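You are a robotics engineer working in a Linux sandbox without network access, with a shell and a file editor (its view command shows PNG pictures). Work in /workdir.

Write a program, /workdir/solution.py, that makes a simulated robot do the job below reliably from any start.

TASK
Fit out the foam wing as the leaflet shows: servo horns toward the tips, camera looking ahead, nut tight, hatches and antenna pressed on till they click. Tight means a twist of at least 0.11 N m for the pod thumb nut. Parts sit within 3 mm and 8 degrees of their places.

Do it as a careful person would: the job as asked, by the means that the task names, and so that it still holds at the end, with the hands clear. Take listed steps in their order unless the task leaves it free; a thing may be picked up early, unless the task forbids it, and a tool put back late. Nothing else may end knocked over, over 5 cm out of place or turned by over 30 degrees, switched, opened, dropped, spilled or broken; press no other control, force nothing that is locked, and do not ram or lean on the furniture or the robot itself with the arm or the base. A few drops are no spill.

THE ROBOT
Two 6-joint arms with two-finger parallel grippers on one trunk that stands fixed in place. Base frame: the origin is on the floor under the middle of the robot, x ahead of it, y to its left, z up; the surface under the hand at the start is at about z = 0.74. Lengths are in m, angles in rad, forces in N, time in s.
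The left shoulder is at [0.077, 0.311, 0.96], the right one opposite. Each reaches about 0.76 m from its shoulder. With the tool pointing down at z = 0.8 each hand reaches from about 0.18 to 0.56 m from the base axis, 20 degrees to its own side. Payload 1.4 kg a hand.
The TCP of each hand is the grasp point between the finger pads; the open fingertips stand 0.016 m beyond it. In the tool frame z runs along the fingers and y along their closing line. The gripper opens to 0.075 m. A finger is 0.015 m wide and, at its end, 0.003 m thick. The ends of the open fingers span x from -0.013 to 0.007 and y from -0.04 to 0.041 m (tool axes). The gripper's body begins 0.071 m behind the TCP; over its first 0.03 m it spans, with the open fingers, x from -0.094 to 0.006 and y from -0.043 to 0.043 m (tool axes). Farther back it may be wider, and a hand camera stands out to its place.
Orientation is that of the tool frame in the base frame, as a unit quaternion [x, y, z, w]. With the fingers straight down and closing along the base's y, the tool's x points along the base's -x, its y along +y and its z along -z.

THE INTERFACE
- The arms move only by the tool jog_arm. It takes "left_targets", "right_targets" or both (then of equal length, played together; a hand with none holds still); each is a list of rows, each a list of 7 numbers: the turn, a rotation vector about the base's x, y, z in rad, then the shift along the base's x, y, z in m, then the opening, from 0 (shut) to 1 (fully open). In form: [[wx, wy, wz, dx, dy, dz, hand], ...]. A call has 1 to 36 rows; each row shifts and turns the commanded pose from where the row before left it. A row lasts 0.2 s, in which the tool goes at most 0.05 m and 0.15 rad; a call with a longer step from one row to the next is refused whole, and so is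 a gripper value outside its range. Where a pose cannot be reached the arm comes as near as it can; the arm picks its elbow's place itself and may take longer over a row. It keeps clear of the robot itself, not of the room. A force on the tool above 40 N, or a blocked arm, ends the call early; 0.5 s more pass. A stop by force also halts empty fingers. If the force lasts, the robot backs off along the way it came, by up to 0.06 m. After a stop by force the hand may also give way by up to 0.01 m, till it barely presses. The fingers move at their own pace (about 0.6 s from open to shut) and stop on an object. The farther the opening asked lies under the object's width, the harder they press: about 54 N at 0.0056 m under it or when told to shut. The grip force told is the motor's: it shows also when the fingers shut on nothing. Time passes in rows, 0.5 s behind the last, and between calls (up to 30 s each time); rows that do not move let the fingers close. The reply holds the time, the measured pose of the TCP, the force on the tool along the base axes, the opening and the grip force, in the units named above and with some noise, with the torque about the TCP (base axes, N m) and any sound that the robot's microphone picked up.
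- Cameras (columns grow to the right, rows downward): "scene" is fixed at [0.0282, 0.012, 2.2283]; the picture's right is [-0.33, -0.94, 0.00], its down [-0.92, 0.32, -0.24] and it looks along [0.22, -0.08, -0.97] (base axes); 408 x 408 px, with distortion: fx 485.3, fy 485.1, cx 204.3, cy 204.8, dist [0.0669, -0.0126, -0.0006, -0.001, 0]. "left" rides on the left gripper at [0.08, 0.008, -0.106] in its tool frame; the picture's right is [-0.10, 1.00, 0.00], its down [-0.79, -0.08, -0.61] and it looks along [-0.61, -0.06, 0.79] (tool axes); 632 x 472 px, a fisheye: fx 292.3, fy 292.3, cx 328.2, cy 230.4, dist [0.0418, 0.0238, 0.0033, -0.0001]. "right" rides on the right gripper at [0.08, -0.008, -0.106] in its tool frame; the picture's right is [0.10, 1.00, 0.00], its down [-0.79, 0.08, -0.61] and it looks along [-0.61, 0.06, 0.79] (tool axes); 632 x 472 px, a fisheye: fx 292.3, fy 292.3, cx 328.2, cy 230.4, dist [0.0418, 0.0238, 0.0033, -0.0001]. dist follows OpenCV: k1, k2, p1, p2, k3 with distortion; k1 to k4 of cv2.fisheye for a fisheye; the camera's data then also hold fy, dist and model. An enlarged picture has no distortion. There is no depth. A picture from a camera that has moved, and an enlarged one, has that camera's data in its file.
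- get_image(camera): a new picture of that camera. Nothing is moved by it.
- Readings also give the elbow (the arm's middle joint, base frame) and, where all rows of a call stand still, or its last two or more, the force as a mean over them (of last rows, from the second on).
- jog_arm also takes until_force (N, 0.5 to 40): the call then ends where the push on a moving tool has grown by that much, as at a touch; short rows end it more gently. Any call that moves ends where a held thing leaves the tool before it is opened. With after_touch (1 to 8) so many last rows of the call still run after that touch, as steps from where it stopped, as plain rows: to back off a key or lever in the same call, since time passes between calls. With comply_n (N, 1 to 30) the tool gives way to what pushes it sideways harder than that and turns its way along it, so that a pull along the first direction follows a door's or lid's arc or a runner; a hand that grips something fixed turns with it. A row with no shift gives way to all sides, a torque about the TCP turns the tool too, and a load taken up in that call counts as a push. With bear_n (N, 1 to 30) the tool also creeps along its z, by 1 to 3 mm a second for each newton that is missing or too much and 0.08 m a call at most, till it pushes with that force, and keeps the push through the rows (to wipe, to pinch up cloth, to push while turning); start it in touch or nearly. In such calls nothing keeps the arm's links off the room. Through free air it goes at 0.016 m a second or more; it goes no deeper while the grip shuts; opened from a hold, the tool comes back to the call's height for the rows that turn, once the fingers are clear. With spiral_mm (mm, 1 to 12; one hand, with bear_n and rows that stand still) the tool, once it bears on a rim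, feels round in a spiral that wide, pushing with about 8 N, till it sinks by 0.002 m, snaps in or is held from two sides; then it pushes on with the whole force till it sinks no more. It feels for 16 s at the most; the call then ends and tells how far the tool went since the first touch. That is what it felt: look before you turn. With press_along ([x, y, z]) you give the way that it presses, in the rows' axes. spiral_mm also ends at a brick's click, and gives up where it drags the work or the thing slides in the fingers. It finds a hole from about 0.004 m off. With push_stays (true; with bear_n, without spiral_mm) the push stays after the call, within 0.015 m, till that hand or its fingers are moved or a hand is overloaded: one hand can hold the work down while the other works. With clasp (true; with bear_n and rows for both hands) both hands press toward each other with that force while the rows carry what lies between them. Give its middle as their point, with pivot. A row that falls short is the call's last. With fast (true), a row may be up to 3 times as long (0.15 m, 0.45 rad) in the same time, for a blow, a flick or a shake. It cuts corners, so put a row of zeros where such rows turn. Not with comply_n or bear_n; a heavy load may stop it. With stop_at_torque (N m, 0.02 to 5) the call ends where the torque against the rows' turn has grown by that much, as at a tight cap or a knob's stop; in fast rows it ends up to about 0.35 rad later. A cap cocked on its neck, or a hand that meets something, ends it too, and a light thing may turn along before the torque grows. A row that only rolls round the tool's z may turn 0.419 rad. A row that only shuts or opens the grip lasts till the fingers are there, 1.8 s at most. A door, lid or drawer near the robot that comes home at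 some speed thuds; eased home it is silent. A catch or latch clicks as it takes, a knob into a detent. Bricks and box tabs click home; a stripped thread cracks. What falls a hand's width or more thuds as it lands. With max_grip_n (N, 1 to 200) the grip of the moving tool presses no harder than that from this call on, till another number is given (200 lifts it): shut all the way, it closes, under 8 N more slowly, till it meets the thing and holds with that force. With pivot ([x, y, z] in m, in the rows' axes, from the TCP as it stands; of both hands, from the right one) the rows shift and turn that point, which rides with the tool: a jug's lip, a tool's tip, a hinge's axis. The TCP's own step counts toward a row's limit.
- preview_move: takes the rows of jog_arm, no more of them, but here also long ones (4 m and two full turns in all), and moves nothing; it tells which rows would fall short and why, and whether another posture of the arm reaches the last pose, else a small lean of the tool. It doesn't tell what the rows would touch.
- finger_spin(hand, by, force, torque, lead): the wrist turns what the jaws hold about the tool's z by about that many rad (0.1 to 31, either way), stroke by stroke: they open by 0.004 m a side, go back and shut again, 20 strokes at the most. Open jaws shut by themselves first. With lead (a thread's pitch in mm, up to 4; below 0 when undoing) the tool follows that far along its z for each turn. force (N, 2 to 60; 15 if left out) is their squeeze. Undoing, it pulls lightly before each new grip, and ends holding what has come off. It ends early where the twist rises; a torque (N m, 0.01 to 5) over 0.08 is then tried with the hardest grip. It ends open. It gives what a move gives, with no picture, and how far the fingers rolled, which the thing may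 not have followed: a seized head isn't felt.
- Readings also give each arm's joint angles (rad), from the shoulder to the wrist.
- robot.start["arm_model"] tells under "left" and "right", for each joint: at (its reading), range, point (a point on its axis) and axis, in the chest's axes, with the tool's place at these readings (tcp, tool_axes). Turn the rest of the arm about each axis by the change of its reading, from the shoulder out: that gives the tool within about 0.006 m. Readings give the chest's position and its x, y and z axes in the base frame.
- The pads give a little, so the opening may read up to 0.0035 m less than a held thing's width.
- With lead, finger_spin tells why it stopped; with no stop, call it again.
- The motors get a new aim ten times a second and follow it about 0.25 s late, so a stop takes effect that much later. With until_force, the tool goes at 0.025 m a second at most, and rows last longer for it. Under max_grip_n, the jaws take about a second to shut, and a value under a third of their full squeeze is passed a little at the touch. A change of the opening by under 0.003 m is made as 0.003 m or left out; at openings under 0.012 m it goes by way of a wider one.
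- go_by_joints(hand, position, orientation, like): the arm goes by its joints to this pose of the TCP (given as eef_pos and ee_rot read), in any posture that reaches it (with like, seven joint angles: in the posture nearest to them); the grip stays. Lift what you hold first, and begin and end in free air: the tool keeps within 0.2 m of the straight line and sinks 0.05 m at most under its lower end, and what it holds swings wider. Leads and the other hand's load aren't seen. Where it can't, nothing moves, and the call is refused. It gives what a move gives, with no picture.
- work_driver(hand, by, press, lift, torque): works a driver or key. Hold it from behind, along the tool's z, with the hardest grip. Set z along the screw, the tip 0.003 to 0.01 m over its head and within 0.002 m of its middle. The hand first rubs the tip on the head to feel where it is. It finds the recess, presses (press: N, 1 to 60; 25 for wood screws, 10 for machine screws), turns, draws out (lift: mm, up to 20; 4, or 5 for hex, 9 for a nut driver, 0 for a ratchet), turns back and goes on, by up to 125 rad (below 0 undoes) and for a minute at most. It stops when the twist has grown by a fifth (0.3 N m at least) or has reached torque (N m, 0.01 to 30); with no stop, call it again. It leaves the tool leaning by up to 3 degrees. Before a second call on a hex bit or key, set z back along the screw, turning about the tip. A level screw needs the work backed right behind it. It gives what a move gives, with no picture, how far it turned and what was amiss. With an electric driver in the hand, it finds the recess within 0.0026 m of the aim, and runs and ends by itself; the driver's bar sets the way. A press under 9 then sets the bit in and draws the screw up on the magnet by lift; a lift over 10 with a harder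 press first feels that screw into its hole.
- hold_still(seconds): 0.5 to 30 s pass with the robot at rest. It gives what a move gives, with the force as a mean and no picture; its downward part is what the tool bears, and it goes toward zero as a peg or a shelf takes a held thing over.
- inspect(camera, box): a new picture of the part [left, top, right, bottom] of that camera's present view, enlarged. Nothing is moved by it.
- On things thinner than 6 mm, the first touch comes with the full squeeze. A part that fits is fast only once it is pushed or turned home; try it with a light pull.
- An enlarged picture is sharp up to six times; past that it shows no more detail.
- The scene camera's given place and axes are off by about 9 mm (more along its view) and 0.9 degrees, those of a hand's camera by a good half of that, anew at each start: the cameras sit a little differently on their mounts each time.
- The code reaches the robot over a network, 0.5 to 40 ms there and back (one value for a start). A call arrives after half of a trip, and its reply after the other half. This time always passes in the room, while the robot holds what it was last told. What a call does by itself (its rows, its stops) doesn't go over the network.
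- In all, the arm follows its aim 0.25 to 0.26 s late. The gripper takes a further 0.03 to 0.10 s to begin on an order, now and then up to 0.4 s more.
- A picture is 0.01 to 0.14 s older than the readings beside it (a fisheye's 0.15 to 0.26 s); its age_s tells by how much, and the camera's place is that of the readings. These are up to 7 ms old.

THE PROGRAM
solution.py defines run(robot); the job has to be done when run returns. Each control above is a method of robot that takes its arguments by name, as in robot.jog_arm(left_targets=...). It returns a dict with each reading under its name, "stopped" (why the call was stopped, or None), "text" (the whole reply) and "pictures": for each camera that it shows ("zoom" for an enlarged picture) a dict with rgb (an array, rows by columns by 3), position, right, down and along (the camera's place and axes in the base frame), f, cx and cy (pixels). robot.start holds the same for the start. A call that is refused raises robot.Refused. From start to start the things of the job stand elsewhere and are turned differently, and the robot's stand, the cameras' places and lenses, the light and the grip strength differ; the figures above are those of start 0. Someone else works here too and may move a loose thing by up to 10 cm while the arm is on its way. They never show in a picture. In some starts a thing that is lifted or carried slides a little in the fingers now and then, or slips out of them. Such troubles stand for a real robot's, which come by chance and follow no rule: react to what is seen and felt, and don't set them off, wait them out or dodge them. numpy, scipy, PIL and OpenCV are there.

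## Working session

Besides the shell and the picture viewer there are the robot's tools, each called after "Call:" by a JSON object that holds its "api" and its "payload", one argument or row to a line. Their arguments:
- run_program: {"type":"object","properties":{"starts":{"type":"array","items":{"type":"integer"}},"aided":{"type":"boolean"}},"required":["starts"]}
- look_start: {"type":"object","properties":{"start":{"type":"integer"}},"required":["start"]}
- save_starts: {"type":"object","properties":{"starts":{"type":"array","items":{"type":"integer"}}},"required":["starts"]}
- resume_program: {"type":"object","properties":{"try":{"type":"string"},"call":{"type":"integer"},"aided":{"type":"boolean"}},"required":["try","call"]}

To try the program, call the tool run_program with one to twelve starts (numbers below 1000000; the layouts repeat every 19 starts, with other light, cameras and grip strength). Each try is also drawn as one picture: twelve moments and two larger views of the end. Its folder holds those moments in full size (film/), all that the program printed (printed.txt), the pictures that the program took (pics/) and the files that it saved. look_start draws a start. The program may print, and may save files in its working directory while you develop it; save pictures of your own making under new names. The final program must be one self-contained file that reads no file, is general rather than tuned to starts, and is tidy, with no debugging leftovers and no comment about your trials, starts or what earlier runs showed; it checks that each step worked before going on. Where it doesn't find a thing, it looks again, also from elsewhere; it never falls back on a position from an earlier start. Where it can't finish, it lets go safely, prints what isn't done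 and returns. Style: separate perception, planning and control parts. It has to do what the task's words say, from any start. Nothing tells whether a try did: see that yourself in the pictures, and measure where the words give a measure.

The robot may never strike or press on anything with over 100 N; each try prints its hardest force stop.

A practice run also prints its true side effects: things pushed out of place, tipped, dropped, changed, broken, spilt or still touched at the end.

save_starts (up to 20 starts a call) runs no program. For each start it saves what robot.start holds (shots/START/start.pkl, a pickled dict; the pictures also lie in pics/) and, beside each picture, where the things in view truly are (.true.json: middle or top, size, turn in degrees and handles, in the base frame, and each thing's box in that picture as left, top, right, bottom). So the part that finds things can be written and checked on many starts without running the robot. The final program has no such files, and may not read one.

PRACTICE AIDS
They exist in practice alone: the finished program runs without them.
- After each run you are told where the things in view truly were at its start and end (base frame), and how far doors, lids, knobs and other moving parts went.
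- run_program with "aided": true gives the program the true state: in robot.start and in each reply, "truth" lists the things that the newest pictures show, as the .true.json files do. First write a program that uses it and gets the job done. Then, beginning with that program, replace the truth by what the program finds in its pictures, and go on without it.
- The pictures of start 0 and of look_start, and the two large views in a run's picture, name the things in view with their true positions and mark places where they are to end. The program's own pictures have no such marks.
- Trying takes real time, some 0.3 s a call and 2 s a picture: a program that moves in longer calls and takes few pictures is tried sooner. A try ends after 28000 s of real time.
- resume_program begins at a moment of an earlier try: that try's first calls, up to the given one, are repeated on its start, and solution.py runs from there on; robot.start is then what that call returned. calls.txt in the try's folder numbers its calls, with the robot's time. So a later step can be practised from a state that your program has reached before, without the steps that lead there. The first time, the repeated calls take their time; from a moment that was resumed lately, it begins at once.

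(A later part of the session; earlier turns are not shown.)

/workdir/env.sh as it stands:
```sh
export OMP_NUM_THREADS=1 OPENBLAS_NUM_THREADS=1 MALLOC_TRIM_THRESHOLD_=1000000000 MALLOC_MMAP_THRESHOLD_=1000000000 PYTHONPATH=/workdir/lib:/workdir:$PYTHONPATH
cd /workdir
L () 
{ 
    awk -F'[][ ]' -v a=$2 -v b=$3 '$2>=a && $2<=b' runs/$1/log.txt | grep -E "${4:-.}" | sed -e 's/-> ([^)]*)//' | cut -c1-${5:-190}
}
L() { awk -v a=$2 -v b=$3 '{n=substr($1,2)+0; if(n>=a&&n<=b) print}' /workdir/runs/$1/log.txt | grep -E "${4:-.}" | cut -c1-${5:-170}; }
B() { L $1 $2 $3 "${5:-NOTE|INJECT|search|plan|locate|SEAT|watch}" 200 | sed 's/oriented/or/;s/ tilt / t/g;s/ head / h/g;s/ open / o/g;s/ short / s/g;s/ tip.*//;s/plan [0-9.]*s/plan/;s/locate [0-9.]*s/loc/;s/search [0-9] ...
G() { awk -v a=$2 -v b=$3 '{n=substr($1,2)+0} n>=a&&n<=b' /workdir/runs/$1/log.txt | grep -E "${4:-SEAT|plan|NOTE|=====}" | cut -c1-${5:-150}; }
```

```bash
cd /workdir; source env.sh; for s in 228 229; do echo == $s; G 041_start$s 0 999 'SEAT|INJECT|NOTE|plan|search|locate|=====' 165 | sed 's/tilt 0 head//g' | head -48; done; echo == 234; G 041_start234 0 999 'SEAT|INJECT|NOTE|plan|search|locate|=====' 165 | head -24
```

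```text
== 228
[8 8s] search 6s servo:0.74 servo:0.74 batte:0.79 autop:0.65 recei:0.84 motor:0.74 trans:0.74 satel:0.77 pod:0.89 camer:0.62 fin:0.72 fin:0.68
[16 25s] search 3s spar:0.93 nut:0.65 tail :0.75 nose :0.80 anten:0.66*
[16 25s] ===== motor driver real 70s cpu 19s mem 256
[16 25s] plan 1.8s motor driver motor driver 2.7 right tilt 30 head 87 open 24 short 0.0 > right tilt 30 head 91 open 19 short 4.5 tip (0.0 1.5 8.0) w 15.0
[19 37s] locate 0.5s motor driver True 0.70 (1.4 23.2 3.7 | 0.0 -0.0 -1.4) up 1.00 oriented False
[23 48s] locate 0.4s motor driver False 0.70 (0.0 0.0 0.0 | 0.0 0.0 0.0) up 1.00 oriented False
[26 52s] locate 0.6s motor driver True 0.78 (-0.8 -24.4 -4.0 | -0.0 0.0 1.7) up 1.00 oriented True
[26 52s] plan 0.7s motor driver motor driver 2.6 right tilt 30 head 87 open 24 short 0.0 > right tilt 30 head 90 open 19 short 4.5 tip (0.0 1.5 8.0) w 15.0
[30 64s] locate 0.1s motor driver True 0.78 (-0.9 1.8 0.7 | 0.0 0.0 -0.2) up 1.00 oriented True
[38 76s] INJECT tip -4
[47 83s] SEAT motor driver True out 11.7 0.71 (-8.7 -0.0 6.7 | 0.1 66.6 -0.3) TRUE (74.0 0.7 30.0) yaw 0 tilt 49 z [19, 40]
[50 89s] SEAT motor driver False out 11.7 0.71 (-8.7 -0.0 6.7 | 0.1 66.6 -0.3) TRUE (74.0 0.7 30.0) yaw 0 tilt 49 z [19, 40]
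[53 94s] SEAT motor driver True out 12.2 0.68 (-8.3 -0.0 7.1 | 0.5 63.4 -0.0) TRUE (74.0 0.7 30.0) yaw 0 tilt 49 z [19, 40]
[53 94s] plan 20.9s motor driver table 7.5 right tilt 3 head 0 open 42 short 0.0 > right tilt 42 head 135 open 40 short -9.0 tip (-0.4 0.0 6.4) w 36.0
[56 118s] SEAT motor driver True out 9.8 0.86 (-6.6 0.3 4.9 | 0.0 60.0 0.1) TRUE (74.0 0.7 30.0) yaw 0 tilt 49 z [19, 40]
[58 118s] SEAT motor driver True out 9.8 0.86 (-6.6 0.4 4.9 | 0.0 60.0 0.1) TRUE (74.0 0.7 30.0) yaw 0 tilt 49 z [19, 40]
[61 122s] SEAT motor driver False out 9.8 0.86 (-6.6 0.4 4.9 | 0.0 60.0 0.1) TRUE (74.0 0.7 30.0) yaw 0 tilt 49 z [19, 40]
[64 126s] SEAT motor driver True out 12.2 0.68 (-8.2 -0.0 7.1 | 0.4 63.6 -0.2) TRUE (74.0 0.7 30.0) yaw 0 tilt 49 z [19, 40]
[64 126s] plan 16.2s motor driver table 7.5 right tilt 4 head -0 open 42 short 0.0 > right tilt 42 head 135 open 40 short -9.0 tip (-0.4 0.0 6.4) w 36.0
[67 146s] SEAT motor driver True out 9.7 0.86 (-6.6 0.3 4.8 | 0.0 60.0 0.1) TRUE (74.0 0.7 30.0) yaw 0 tilt 49 z [19, 40]
[69 146s] SEAT motor driver True out 9.9 0.85 (-6.6 0.3 4.9 | -0.0 60.0 0.1) TRUE (74.0 0.7 30.0) yaw 0 tilt 49 z [19, 40]
[72 150s] SEAT motor driver False out 9.9 0.85 (-6.6 0.3 4.9 | -0.0 60.0 0.1) TRUE (74.0 0.7 30.0) yaw 0 tilt 49 z [19, 40]
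[75 154s] SEAT motor driver True out 12.4 0.69 (-8.3 0.0 7.3 | 0.6 63.6 -0.1) TRUE (74.0 0.7 30.0) yaw 0 tilt 49 z [19, 40]
[75 154s] plan 14.9s motor driver table 7.4 right tilt 4 head -0 open 42 short 0.0 > right tilt 42 head 135 open 40 short -9.0 tip (-0.4 0.0 6.4) w 36.0
[78 174s] SEAT motor driver False out 12.4 0.69 (-8.3 0.0 7.3 | 0.6 63.6 -0.1) TRUE (74.0 0.7 30.0) yaw 0 tilt 49 z [19, 40]
[81 180s] SEAT motor driver True out 8.2 0.82 (-5.9 0.9 3.7 | 0.9 41.7 0.4) TRUE (74.0 0.7 30.0) yaw 0 tilt 49 z [19, 40]
[86 185s] SEAT motor driver True out 9.8 0.86 (-6.6 0.2 4.8 | -0.0 60.0 0.0) TRUE (74.0 0.7 30.0) yaw 0 tilt 49 z [19, 40]
[89 189s] SEAT motor driver False out 9.8 0.86 (-6.6 0.2 4.8 | -0.0 60.0 0.0) TRUE (74.0 0.7 30.0) yaw 0 tilt 49 z [19, 40]
[92 194s] SEAT motor driver True out 12.6 0.69 (-8.2 0.0 7.5 | 0.7 63.7 -0.1) TRUE (74.0 0.7 30.0) yaw 0 tilt 49 z [19, 40]
[92 194s] plan 15.7s motor driver table 7.3 right tilt 4 head -0 open 42 short 0.0 > right tilt 42 head 135 open 40 short -9.0 tip (-0.4 0.0 6.4) w 36.0
[95 213s] SEAT motor driver True out 9.9 0.86 (-6.6 0.4 4.9 | 0.0 60.0 0.1) TRUE (74.0 0.7 30.0) yaw 0 tilt 49 z [19, 40]
[111 232s] plan 1.3s motor driver motor driver 1.2 right  45 open 24 short 0.0 > right  90 open 19 short 4.5 tip (0.0 1.1 7.4) w 15.0
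[114 237s] locate 0.7s motor driver True 0.76 (-3.4 -2.1 0.6 | -0.0 -0.0 -0.6) up 1.00 oriented True
[137 261s] SEAT motor driver True out 0.1 0.89 (-0.0 -0.0 0.1 | 0.1 -0.1 -0.1) TRUE (75.0 -0.3 26.0) yaw -180 tilt 0 z [19, 34]
[137 261s] ===== motor driver real 584s cpu 124s mem 256
[137 261s] plan 1.1s motor driver motor driver 3.8 right tilt 15 head -90 open 21 short 0.0 > right tilt 15 head -90 open 19 short 3.0 tip (0.0 -2.9 10.1) w 15.0
[140 269s] SEAT motor driver True out 0.2 0.89 (0.2 -0.0 0.1 | 0.0 0.2 0.0) TRUE (75.0 -0.3 26.0) yaw -180 tilt 0 z [19, 34]
[154 280s] INJECT tip 5
[163 288s] SEAT motor driver True out 14.3 0.82 (8.6 -0.1 7.8 | -5.4 -71.0 3.5) TRUE (76.0 1.0 30.0) yaw -180 tilt 46 z [19, 40]
[166 293s] SEAT motor driver True out 5.3 0.86 (3.8 0.2 1.7 | 0.1 -32.0 -0.0) TRUE (76.0 1.0 30.0) yaw -180 tilt 46 z [19, 40]
[166 293s] plan 8.2s motor driver table 6.8 right tilt 2 head -1 open 42 short 0.0 > right tilt 30 head -45 open 40 short 0.0 tip (0.2 0.0 9.1) w 36.0
[169 303s] SEAT motor driver True out 8.3 0.86 (5.3 0.3 3.9 | 0.1 -44.0 0.0) TRUE (76.0 1.0 30.0) yaw -180 tilt 46 z [19, 40]
[171 303s] SEAT motor driver True out 8.2 0.86 (5.3 0.3 3.9 | 0.1 -44.0 0.0) TRUE (76.0 1.0 30.0) yaw -180 tilt 46 z [19, 40]
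[174 308s] SEAT motor driver True out 5.1 0.86 (3.8 0.2 1.6 | 0.1 -32.0 -0.0) TRUE (76.0 1.0 30.0) yaw -180 tilt 46 z [19, 40]
[174 308s] plan 6.0s motor driver table 6.9 right tilt 2 head -1 open 42 short 0.0 > right tilt 30 head -45 open 40 short 0.0 tip (0.2 0.0 9.1) w 36.0
[177 316s] SEAT motor driver True out 8.2 0.86 (5.3 0.3 3.8 | 0.1 -44.0 0.0) TRUE (76.0 1.0 30.0) yaw -180 tilt 46 z [19, 40]
[179 316s] SEAT motor driver True out 8.2 0.86 (5.3 0.3 3.8 | 0.0 -44.0 0.0) TRUE (76.0 1.0 30.0) yaw -180 tilt 46 z [19, 40]
[182 320s] SEAT motor driver True out 5.2 0.86 (3.8 0.3 1.7 | 0.1 -32.0 0.0) TRUE (76.0 1.0 30.0) yaw -180 tilt 46 z [19, 40]
== 229
[8 9s] search 5s servo:0.65 servo:0.67 batte:0.82 autop:0.73 recei:0.83 motor:0.73 trans:0.56 satel:0.75 pod:0.88 camer:0.68 fin:0.67 fin:0.67
[16 25s] search 2s spar:0.93 nut:0.74 tail :0.71 nose :0.78 anten:0.67*
[16 25s] ===== motor driver real 70s cpu 17s mem 248
[16 25s] plan 2.1s motor driver motor driver 2.0 left tilt 30 head -87 open 24 short 0.0 > left tilt 30 head -88 open 19 short 4.5 tip (0.0 -2.1 8.1) w 15.0
[20 37s] locate 0.6s motor driver True 0.79 (-0.5 -0.4 0.8 | 0.0 0.0 -0.3) up 1.00 oriented True
[29 51s] INJECT tip 4
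[38 58s] SEAT motor driver True out 8.2 0.65 (3.9 0.1 4.0 | -0.1 -40.4 0.8) TRUE (75.0 -0.3 30.0) yaw 0 tilt 46 z [19, 40]
[42 69s] SEAT motor driver True out 14.8 0.75 (4.5 -1.7 8.4 | 8.0 -45.5 -1.7) TRUE (75.0 -0.3 30.0) yaw 0 tilt 46 z [19, 40]
[42 69s] plan 8.9s motor driver table 6.3 right tilt 17 head 2 open 42 short 0.0 > right tilt 30 head -45 open 40 short 0.0 tip (-0.6 0.0 7.8) w 36.0
[45 81s] SEAT motor driver True out 4.1 0.78 (3.3 0.7 0.9 | 0.2 -27.8 -0.0) TRUE (75.0 -0.3 30.0) yaw 0 tilt 46 z [19, 40]
[47 81s] SEAT motor driver True out 5.0 0.78 (3.8 0.7 1.4 | 0.4 -31.9 -0.1) TRUE (75.0 -0.3 30.0) yaw 0 tilt 46 z [19, 40]
[50 86s] SEAT motor driver True out 5.2 0.86 (3.7 0.3 1.7 | 0.1 -32.0 0.2) TRUE (75.0 -0.3 30.0) yaw 0 tilt 46 z [19, 40]
[50 86s] plan 9.9s motor driver table 6.8 right tilt 2 head 1 open 42 short 0.0 > right tilt 30 head -90 open 40 short 0.0 tip (0.2 0.0 9.1) w 36.0
[53 98s] SEAT motor driver True out 8.2 0.86 (5.3 0.1 3.9 | 0.0 -44.0 0.0) TRUE (75.0 -0.3 30.0) yaw 0 tilt 46 z [19, 40]
[55 98s] SEAT motor driver True out 8.2 0.86 (5.3 0.1 3.8 | 0.0 -44.0 0.0) TRUE (75.0 -0.3 30.0) yaw 0 tilt 46 z [19, 40]
[58 103s] SEAT motor driver True out 10.9 0.69 (7.5 0.0 5.9 | 0.4 -59.6 -0.1) TRUE (75.0 -0.3 30.0) yaw 0 tilt 46 z [19, 40]
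[58 103s] plan 13.5s motor driver table 7.7 right tilt 1 head 1 open 45 short 0.0 > right tilt 42 head -90 open 40 short -3.0 tip (-0.7 0.0 8.6) w 36.0
[61 119s] SEAT motor driver True out 8.4 0.86 (5.4 0.1 4.1 | 0.1 -44.0 0.0) TRUE (75.0 -0.3 30.0) yaw 0 tilt 46 z [19, 40]
[63 119s] SEAT motor driver True out 8.3 0.86 (5.4 0.1 4.0 | 0.1 -43.9 0.0) TRUE (75.0 -0.3 30.0) yaw 0 tilt 46 z [19, 40]
[66 125s] SEAT motor driver True out 9.9 0.68 (7.6 -0.1 5.0 | 0.1 -59.6 0.0) TRUE (75.0 -0.3 30.0) yaw 0 tilt 46 z [19, 40]
[66 125s] plan 9.6s motor driver table 8.8 right  1 open 45 short 0.0 > right tilt 42 head -90 open 40 short -3.0 tip (0.6 0.0 9.4) w 36.0
[69 138s] SEAT motor driver True out 8.4 0.87 (5.4 0.1 4.0 | 0.0 -43.9 0.0) TRUE (75.0 -0.3 30.0) yaw 0 tilt 46 z [19, 40]
[71 138s] SEAT motor driver True out 8.3 0.86 (5.4 0.1 3.9 | 0.0 -43.9 0.0) TRUE (75.0 -0.3 30.0) yaw 0 tilt 46 z [19, 40]
[74 144s] SEAT motor driver True out 9.9 0.68 (7.6 -0.1 5.0 | 0.0 -59.6 -0.0) TRUE (75.0 -0.3 30.0) yaw 0 tilt 46 z [19, 40]
[74 144s] plan 16.3s motor driver table 8.8 right  1 open 45 short 0.0 > right tilt 42 head -90 open 40 short -3.0 tip (0.6 0.0 9.4) w 36.0
[77 164s] SEAT motor driver True out 8.4 0.86 (5.4 0.1 4.1 | 0.0 -43.9 0.0) TRUE (75.0 -0.3 30.0) yaw 0 tilt 46 z [19, 40]
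[79 164s] SEAT motor driver True out 8.3 0.86 (5.4 0.1 3.9 | 0.0 -43.9 0.0) TRUE (75.0 -0.3 30.0) yaw 0 tilt 46 z [19, 40]
[82 169s] SEAT motor driver True out 10.4 0.69 (7.5 -0.0 5.4 | 0.2 -59.7 -0.1) TRUE (75.0 -0.3 30.0) yaw 0 tilt 46 z [19, 40]
[82 169s] plan 19.8s motor driver table 8.6 right  1 open 45 short 0.0 > right tilt 42 head -90 open 40 short -3.0 tip (0.6 0.0 9.4) w 36.0
[85 193s] SEAT motor driver True out 8.1 0.86 (5.3 0.1 3.7 | 0.1 -44.0 0.0) TRUE (75.0 -0.3 30.0) yaw 0 tilt 46 z [19, 40]
[87 193s] SEAT motor driver True out 8.4 0.86 (5.4 0.1 4.0 | 0.0 -43.9 0.0) TRUE (75.0 -0.3 30.0) yaw 0 tilt 46 z [19, 40]
[90 198s] SEAT motor driver True out 11.1 0.69 (7.8 -0.0 6.0 | 0.3 -63.7 -0.0) TRUE (75.0 -0.3 30.0) yaw 0 tilt 46 z [19, 40]
[90 198s] plan 13.6s motor driver table 8.3 right tilt 4 head 1 open 42 short 0.0 > right tilt 42 head -90 open 40 short -3.0 tip (0.9 0.0 8.9) w 36.0
[93 216s] SEAT motor driver True out 8.1 0.86 (5.3 0.2 3.8 | 0.1 -44.0 0.0) TRUE (75.0 -0.3 30.0) yaw 0 tilt 46 z [19, 40]
[95 216s] SEAT motor driver True out 8.1 0.86 (5.3 0.2 3.8 | 0.1 -44.0 0.0) TRUE (75.0 -0.3 30.0) yaw 0 tilt 46 z [19, 40]
[98 221s] SEAT motor driver True out 10.4 0.70 (7.6 -0.0 5.4 | 0.2 -59.8 -0.1) TRUE (75.0 -0.3 30.0) yaw 0 tilt 46 z [19, 40]
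[98 221s] plan 20.0s motor driver table 8.6 right  1 open 45 short 0.0 > right tilt 42 head -90 open 40 short -3.0 tip (0.6 0.0 9.4) w 36.0
[101 246s] SEAT motor driver True out 8.3 0.86 (5.4 0.1 4.0 | 0.0 -44.0 0.0) TRUE (75.0 -0.3 30.0) yaw 0 tilt 46 z [19, 40]
[103 246s] SEAT motor driver True out 8.3 0.86 (5.4 0.1 4.0 | 0.0 -43.9 0.0) TRUE (75.0 -0.3 30.0) yaw 0 tilt 46 z [19, 40]
[106 251s] SEAT motor driver True out 11.0 0.70 (7.8 -0.0 5.9 | 0.2 -63.7 -0.0) TRUE (75.0 -0.3 30.0) yaw 0 tilt 46 z [19, 40]
[106 251s] plan 11.6s motor driver table 8.3 right tilt 4 head 1 open 42 short 0.0 > right tilt 42 head -90 open 40 short -3.0 tip (0.9 0.0 8.9) w 36.0
[109 267s] SEAT motor driver True out 8.2 0.86 (5.3 0.1 3.9 | 0.0 -44.0 -0.0) TRUE (75.0 -0.3 30.0) yaw 0 tilt 46 z [19, 40]
[111 267s] SEAT motor driver True out 8.2 0.86 (5.3 0.1 3.8 | 0.0 -44.0 0.0) TRUE (75.0 -0.3 30.0) yaw 0 tilt 46 z [19, 40]
[114 273s] SEAT motor driver True out 10.5 0.70 (7.6 -0.0 5.5 | 0.2 -59.8 -0.0) TRUE (75.0 -0.3 30.0) yaw 0 tilt 46 z [19, 40]
[114 273s] plan 17.3s motor driver table 8.6 right  1 open 45 short 0.0 > right tilt 42 head -90 open 40 short -3.0 tip (0.6 0.0 9.4) w 36.0
[117 294s] SEAT motor driver True out 8.3 0.86 (5.4 0.1 4.0 | 0.0 -43.9 0.0) TRUE (75.0 -0.3 30.0) yaw 0 tilt 46 z [19, 40]
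[119 294s] SEAT motor driver True out 8.4 0.86 (5.4 0.1 4.0 | 0.0 -43.9 0.0) TRUE (75.0 -0.3 30.0) yaw 0 tilt 46 z [19, 40]
[122 300s] SEAT motor driver True out 10.8 0.69 (7.8 -0.0 5.8 | 0.1 -63.6 -0.0) TRUE (75.0 -0.3 30.0) yaw 0 tilt 46 z [19, 40]
== 234
[13 11s] NOTE the left camera does not find the wing
[25 20s] NOTE the left camera does not find the wing
[37 30s] NOTE the left camera does not find the wing
[37 30s] ===== motor driver real 91s cpu 10s mem 180
[40 35s] search 1s motor:0.00
[42 35s] search 0s motor:0.00
[42 35s] NOTE there is no place to look from
[44 35s] search 0s motor:0.00
[46 35s] search 0s motor:0.00
[46 35s] NOTE there is no place to look from
[48 35s] search 0s motor:0.00
[50 35s] search 0s motor:0.00
[50 35s] NOTE there is no place to look from
[52 35s] search 0s motor:0.00
[54 35s] search 0s motor:0.00
[54 35s] NOTE there is no place to look from
[56 35s] search 0s motor:0.00
[58 35s] search 1s motor:0.00
[58 35s] NOTE there is no place to look from
[60 35s] search 0s motor:0.00
[62 35s] search 0s motor:0.00
[62 35s] NOTE there is no place to look from
[64 35s] search 0s motor:0.00
[66 35s] search 0s motor:0.00
```

```bash
cd /workdir; source env.sh; G 041_start1011 215 999 'SEAT|INJECT|NOTE|plan|search|locate|=====|load' 190 | sed 's/look . wing ([^)]*)//' | head -50
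```

```text
[216 293s] locate 0.7s receiver True 0.79 (0.2 -0.0 -0.0 | 0.0 0.0 -0.2) up 1.00 oriented True
[225 304s]  load 0.79 (1.6 0.1 -1.5 | 0.1 -3.7 -0.0) rel (-0.2 -0.4 34.0 | -3.4 0.2 -0.1) TRUE (-7.0 -2.0 60.0) yaw 0 tilt 0 z [52, 67]
[228 306s]  load 0.72 (-0.2 -0.1 0.4 | -0.1 0.9 0.1) rel (-0.6 -0.3 15.8 | -7.7 14.4 -0.1) TRUE (-7.0 0.0 41.0) yaw 0 tilt 15 z [31, 51]
[237 317s] SEAT radio receiver True out -0.2 0.86 (0.3 -0.0 -0.3 | -0.5 0.3 0.0) TRUE (-6.0 0.0 26.0) yaw 0 tilt 0 z [19, 34]
[237 317s] ===== motor driver real 741s cpu 86s mem 248
[237 317s] plan 2.1s motor driver motor driver 2.7 left tilt 30 head -93 open 24 short 0.0 > left tilt 30 head -91 open 19 short 4.5 tip (0.0 -2.1 8.1) w 15.0
[240 323s] locate 1.1s motor driver True 0.77 (-7.4 -0.5 7.4 | -0.8 90.0 0.8) up 0.00 oriented False
[243 332s] locate 0.5s motor driver True 0.71 (0.4 0.7 0.1 | 0.2 -0.0 0.0) up 0.00 oriented False
[246 337s] locate 0.4s motor driver True 0.82 (-0.3 -0.1 0.2 | -0.2 0.0 -0.0) up 0.00 oriented False
[248 337s] locate 0.8s motor driver True 0.82 (0.0 0.0 -0.0 | 0.0 0.0 -0.0) up 0.00 oriented False
[250 337s] locate 0.6s motor driver True 0.82 (-0.0 0.0 0.0 | 0.0 0.0 0.0) up 0.00 oriented False
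[250 337s] plan 19.0s motor driver table 6.8 left tilt 30 head -2 open 45 short 0.0 > left tilt 42 head -90 open 40 short 19.1 tip (1.3 0.0 5.4) w 36.0
[253 361s] locate 0.1s motor driver True 0.81 (-0.6 -0.1 -0.2 | 0.1 0.0 0.0) up -0.00 oriented True
[262 372s] look L NO WING (-1.3 0.9 -1.1 | 0.3 0.7 -0.0) load 0.84 (0.6 -0.0 0.5 | -0.0 -1.2 0.1)  
[267 380s] plan 1.2s motor driver motor driver 1.3 right tilt 0 head 90 open 45 short 0.0 > right tilt 0 head -1 open 40 short 4.5 tip (-0.9 0.0 5.9) w 36.0
[271 390s] locate 0.6s motor driver True 0.77 (2.4 1.0 8.1 | -0.7 -90.0 -0.7) up -0.00 oriented False
[275 399s] locate 0.4s motor driver True 0.74 (6.9 -0.3 8.1 | 0.2 -90.0 -0.2) up -1.00 oriented True
[275 399s] plan 17.8s motor driver table 8.6 left tilt 0 head -1 open 24 short 0.0 > HANDOVER tip (0.0 -4.0 11.3) w 15.0
[278 421s] locate 0.0s motor driver True 0.77 (0.4 -0.3 -0.6 | -0.0 0.0 -0.2) up -1.00 oriented True
[288 430s]  load 0.83 (1.7 -0.0 1.0 | -0.0 0.5 -0.0)  
[291 436s] look L NO WING (0.2 -0.8 -1.0 | -0.0 0.3 -0.2) load 0.85 (-0.0 0.0 0.2 | 0.1 -0.2 0.0)  
[304 456s]  load 0.86 (-0.2 -0.0 0.6 | -0.0 0.2 0.1) rel (1.8 -1.0 29.1 | 0.0 -0.0 0.1) TRUE (76.0 -2.0 56.0) yaw -180 tilt 1 z [49, 64]
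```

```bash
cd /workdir; source env.sh; G 041_start234 0 14 . 160; ls runs/041_start234/pics | head -20 | tr '\n' ' '; python3 show3.py 520 041_234:$(ls runs/041_start234/pics/*.png | sed 's/.*\///' | grep -v ^000 | head -6 | cut -c1-3 | tr '\n' ',' | sed 's/,$//'); sed -n 1,150p src/e_search.py
```

```text
[1 3s] R 12r (-1.4 -447.9 -50.1) -> (263.0 -505.8 959.0) F (-0.8 0.3 -0.8) w75.0    
[2 5s] L 5r (-79.0 -183.7 0.8) -> (290.4 59.8 961.5) F (-1.3 1.2 -0.2) w75.0    
[4 5s] look L NO WING (0.0 0.0 0.0 | 0.0 0.0 0.0)
[5 6s] L 1r (-0.4 -39.8 -1.5) -> (290.1 22.6 959.0) F (-1.9 1.5 -1.5) w75.0    
[7 6s] look L NO WING (0.0 0.0 0.0 | 0.0 0.0 0.0)
[8 9s] L 4r (-0.1 137.4 1.0) -> (289.4 156.9 959.4) F (0.4 -0.1 -0.5) w75.0    
[10 9s] look L NO WING (0.0 0.0 0.0 | 0.0 0.0 0.0)
[11 11s] L 6r (0.6 3.1 0.6) -> (289.4 162.6 959.8) F (-1.3 1.1 -1.1) w75.0    
[13 11s] look L NO WING (0.0 0.0 0.0 | 0.0 0.0 0.0)
[13 11s] NOTE the left camera does not find the wing
[14 14s] L 4r (0.6 -102.6 0.2) -> (289.4 57.8 961.3) F (-1.3 1.3 -0.4) w75.0    
  File "/workdir/lib/devrun.py", line 10, in run
    try: fn(robot)
         ~~^^^^^^^
  File "solution.py", line 19, in run
    ST['tip']=off*(1 if START%2 else -1); bad.append(job.fit(SEATS[6])); job.done.clear(); job.scene.occupant(SEATS[6]).askew=True
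                                                                                           ^^^^^^^^^^^^^^^^^^^^^^^^^^^^^^^^^^
AttributeError: 'NoneType' object has no attribute 'askew' and no __dict__ for setting new attributes
000_left.json 000_left.png 000_right.json 000_right.png 000_scene.json 000_scene.png 003_left.json 003_left.png 004_zoom.json 004_zoom.png 007_left.json 007_left.png 008_zoom.json 008_zoom.png 010_left.json 010_left.png 011_zoom.json 011_zoom.png 014_left.json 014_left.png # ======================================================================================
# Perception: searching a view for the wing, the trays and the parts
# ======================================================================================


@dataclass
class View:
    """The pictures that one hand's camera took from one place."""
    pictures: list
    camera: np.ndarray          # the camera's pose in the base frame, as well as it is known
    blockers: list              # the hand and its load, as (shape, pose in the camera's frame, margin)
    hand: str = None
    read: np.ndarray = None     # the tool's pose as the arm read it

    def behind(self, things):
        """The same view, less what these (shape, pose) cover."""
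        extra = [(shape, inv(self.camera) @ frame, 0) for shape, frame in things]
        return View(self.pictures, self.camera, self.blockers + extra, self.hand, self.read)

    def colours(self, points, blur=0.7):
        """The colours at points of the base frame, and whether these are in sight."""
        local = apply(inv(self.camera), points).reshape(-1, points.shape[-2], 3)
        colours, shown = np.zeros(local.shape, np.float32), np.zeros(local.shape[:2], bool)
        for picture in sorted(self.pictures, key=lambda picture: picture.focal[0]):
            holds = picture.holds(local, 1)
            colours[holds] = picture.sample(local, blur)[holds]
            shown |= holds
        return colours.reshape(points.shape), (shown & self.unblocked(local)).reshape(points.shape[:-1])

    def free(self):
        """A map over the directions of sight: 1 where the blockers leave the view free."""
        mask = np.ones((640, 640), np.uint8)
        for shape, frame, _ in self.blockers:
            for solid in shape.solids:
                ends = solid.corners[solid.edges[:, :2]]
                points = np.vstack([ends[:, 0] + t * (ends[:, 1] - ends[:, 0]) for t in (0, 0.3, 0.7, 1)])
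                cv2.fillConvexPoly(mask, cv2.convexHull(sight_map(apply(frame, points)).round().astype(np.int32)), 0)
        return cv2.erode(mask, None)

    def unblocked(self, local):
        return cv2.remap(self.free, sight_map(local), None, cv2.INTER_NEAREST) > 0

    def fit(self, shape, frame, covariance, reaches, blockers=(), prior=None):
        """Like fit_shape, with all poses in the base frame."""
        back = inv(self.camera)
        blockers = self.blockers + [(other, back @ place, margin) for other, place, margin in blockers]
        fit = fit_shape(self.pictures, shape, back @ frame, covariance, reaches, blockers,
                        None if prior is None else back @ prior)
        fit.frame = self.camera @ fit.frame
        return fit


def sight_map(points):
    rays = unit(points)
    return (320 + 420 * rays[..., :2] / (1 + rays[..., 2:])).astype(np.float32)


WORK_AREA = (40, 860, -800, 800)
CELL = 5.0
LEAFLET_STEPS = np.array(list(itertools.product(range(160, 287, 7), range(-156, 157, 12), range(-27, 28, 3))))
LEAFLET_PLACES = np.array([shift(x, y, 0) @ turn(Z, yaw * DEG) for x, y, yaw in LEAFLET_STEPS])     # in the wing's frame
CARD_LEAN = 25 * DEG


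def table_grid(height, cell):
    """Points on a level plane over the work area; rows run along x and columns along y."""
    x, y = np.meshgrid(np.arange(*WORK_AREA[:2], cell), np.arange(*WORK_AREA[2:], cell), indexing="ij")
    return np.stack([x, y, np.full_like(x, height)], -1)


def top_view(view, height, cell=CELL):
    colours, shown = view.colours(table_grid(height, cell), 1.0)
    return colour_features(colours), shown


def best_placement(evidence, patterns, headings):
    """Slides and turns patterns over maps of evidence; gives the best pose on the table and its score."""
    size, best = len(patterns[0]), (np.eye(4), -1.0)
    for angle in headings:
        spin = cv2.getRotationMatrix2D((size // 2, size // 2), np.degrees(angle), 1)
        score = sum(cv2.filter2D(layer.astype(np.float32), -1, cv2.warpAffine(pattern, spin, (size, size)),
                                 borderType=cv2.BORDER_CONSTANT) for layer, pattern in zip(evidence, patterns))
        row, column = np.unravel_index(score.argmax(), score.shape)
        if score[row, column] > best[1]:
            best = shift(WORK_AREA[0] + row * CELL, WORK_AREA[2] + column * CELL, TABLE) @ turn(Z, angle), score[row, column]
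    return best


def pattern_grid(radius):
    steps = np.arange(-int(radius / CELL), int(radius / CELL) + 1) * CELL
    return np.meshgrid(steps, steps, indexing="ij")


def balanced(inside, outside):
    return (inside / inside.sum() - outside / outside.sum()).astype(np.float32)


def search_wing(view):
    """A rough pose of the wing from its foam and its orange stripes, with a score up to 1."""
    x, y = pattern_grid(270)
    span = np.abs(y)
    body = (span < 220) & (x > leading_edge(span)) & (x < trailing_edge(span)) | (span < 22) & (np.abs(x) < 140)
    orange = body & (span > 52) & ((x > hinge_line(span)) | (np.abs(span - 173) < 13))
    around = cv2.dilate(body.astype(np.uint8), None, iterations=4) > body
    features, shown = top_view(view, TABLE + 14)
    evidence = [colour_match(features, colour) * shown for colour in ("foam", "orange")]
    patterns = [balanced(body & ~orange, around) / 2, balanced(orange, (body | around) & ~orange) / 2]
    return best_placement(evidence, patterns, np.arange(-180, 180, 7.5) * DEG)


def search_tray(view, wing, side):
    """A rough pose of a tray on one side of the wing from its outline, with a score up to 1."""
    x, y = pattern_grid(200)
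    inset = np.minimum(TRAY.high[0] - np.abs(x), TRAY.high[1] - np.abs(y))
    features, shown = top_view(view, TABLE + RIM)
    shown &= side * apply(inv(wing), table_grid(TABLE, CELL))[..., 1] > 0
    evidence = (colour_match(features, "tray") - colour_match(features, "table")) * shown
    pattern = balanced((inset > 0) & (inset < 20), (inset < 0) & (inset > -20)) / 2
    return best_placement([evidence], [pattern], np.arange(-90, 90, 5) * DEG)


def leaflet_votes(view, wing):
    """For each of the places that the leaflet may have behind the wing, how much of its outline shows there."""
    def bare(points):
        colours, shown = view.colours(carried(wing @ LEAFLET_PLACES, points))
        return colour_match(colour_features(colours), "table"), shown

    def on_card(y, up):
        return np.stack(np.broadcast_arrays(up * math.sin(CARD_LEAN), y, up * math.cos(CARD_LEAN)), -1)

    along, up = np.arange(-200, 201, 20.0), np.arange(15, 200, 30.0)
    inner, inner_shown = bare(np.vstack([on_card(along, 8), on_card(200, up), on_card(-200, up)]))
    outer, outer_shown = bare(np.vstack([on_card(along, 0) - 8 * X, on_card(220, up), on_card(-220, up)]))
    return ((outer * outer_shown * (1 - inner) - inner) * inner_shown).sum(1)


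def table_outline(top):
    """A mask over a top view: the hull of the table top that shows in it."""
    features, shown = top
    bare = cv2.morphologyEx(((colour_match(features, "table") > 0.7) & shown).astype(np.uint8), cv2.MORPH_OPEN, np.ones((9, 9)))
    if bare.any():
        cv2.fillConvexPoly(bare, cv2.convexHull(cv2.findNonZero(bare)), 1)
    return bare > 0


def colour_map(features, shown, colour, cell):
    """Where a colour shows in a picture with cells of this size.  Amid foam, white has to be brighter than that."""
    match = (colour_match(features, colour) * shown).astype(np.float32)
    if colour == "white":
```

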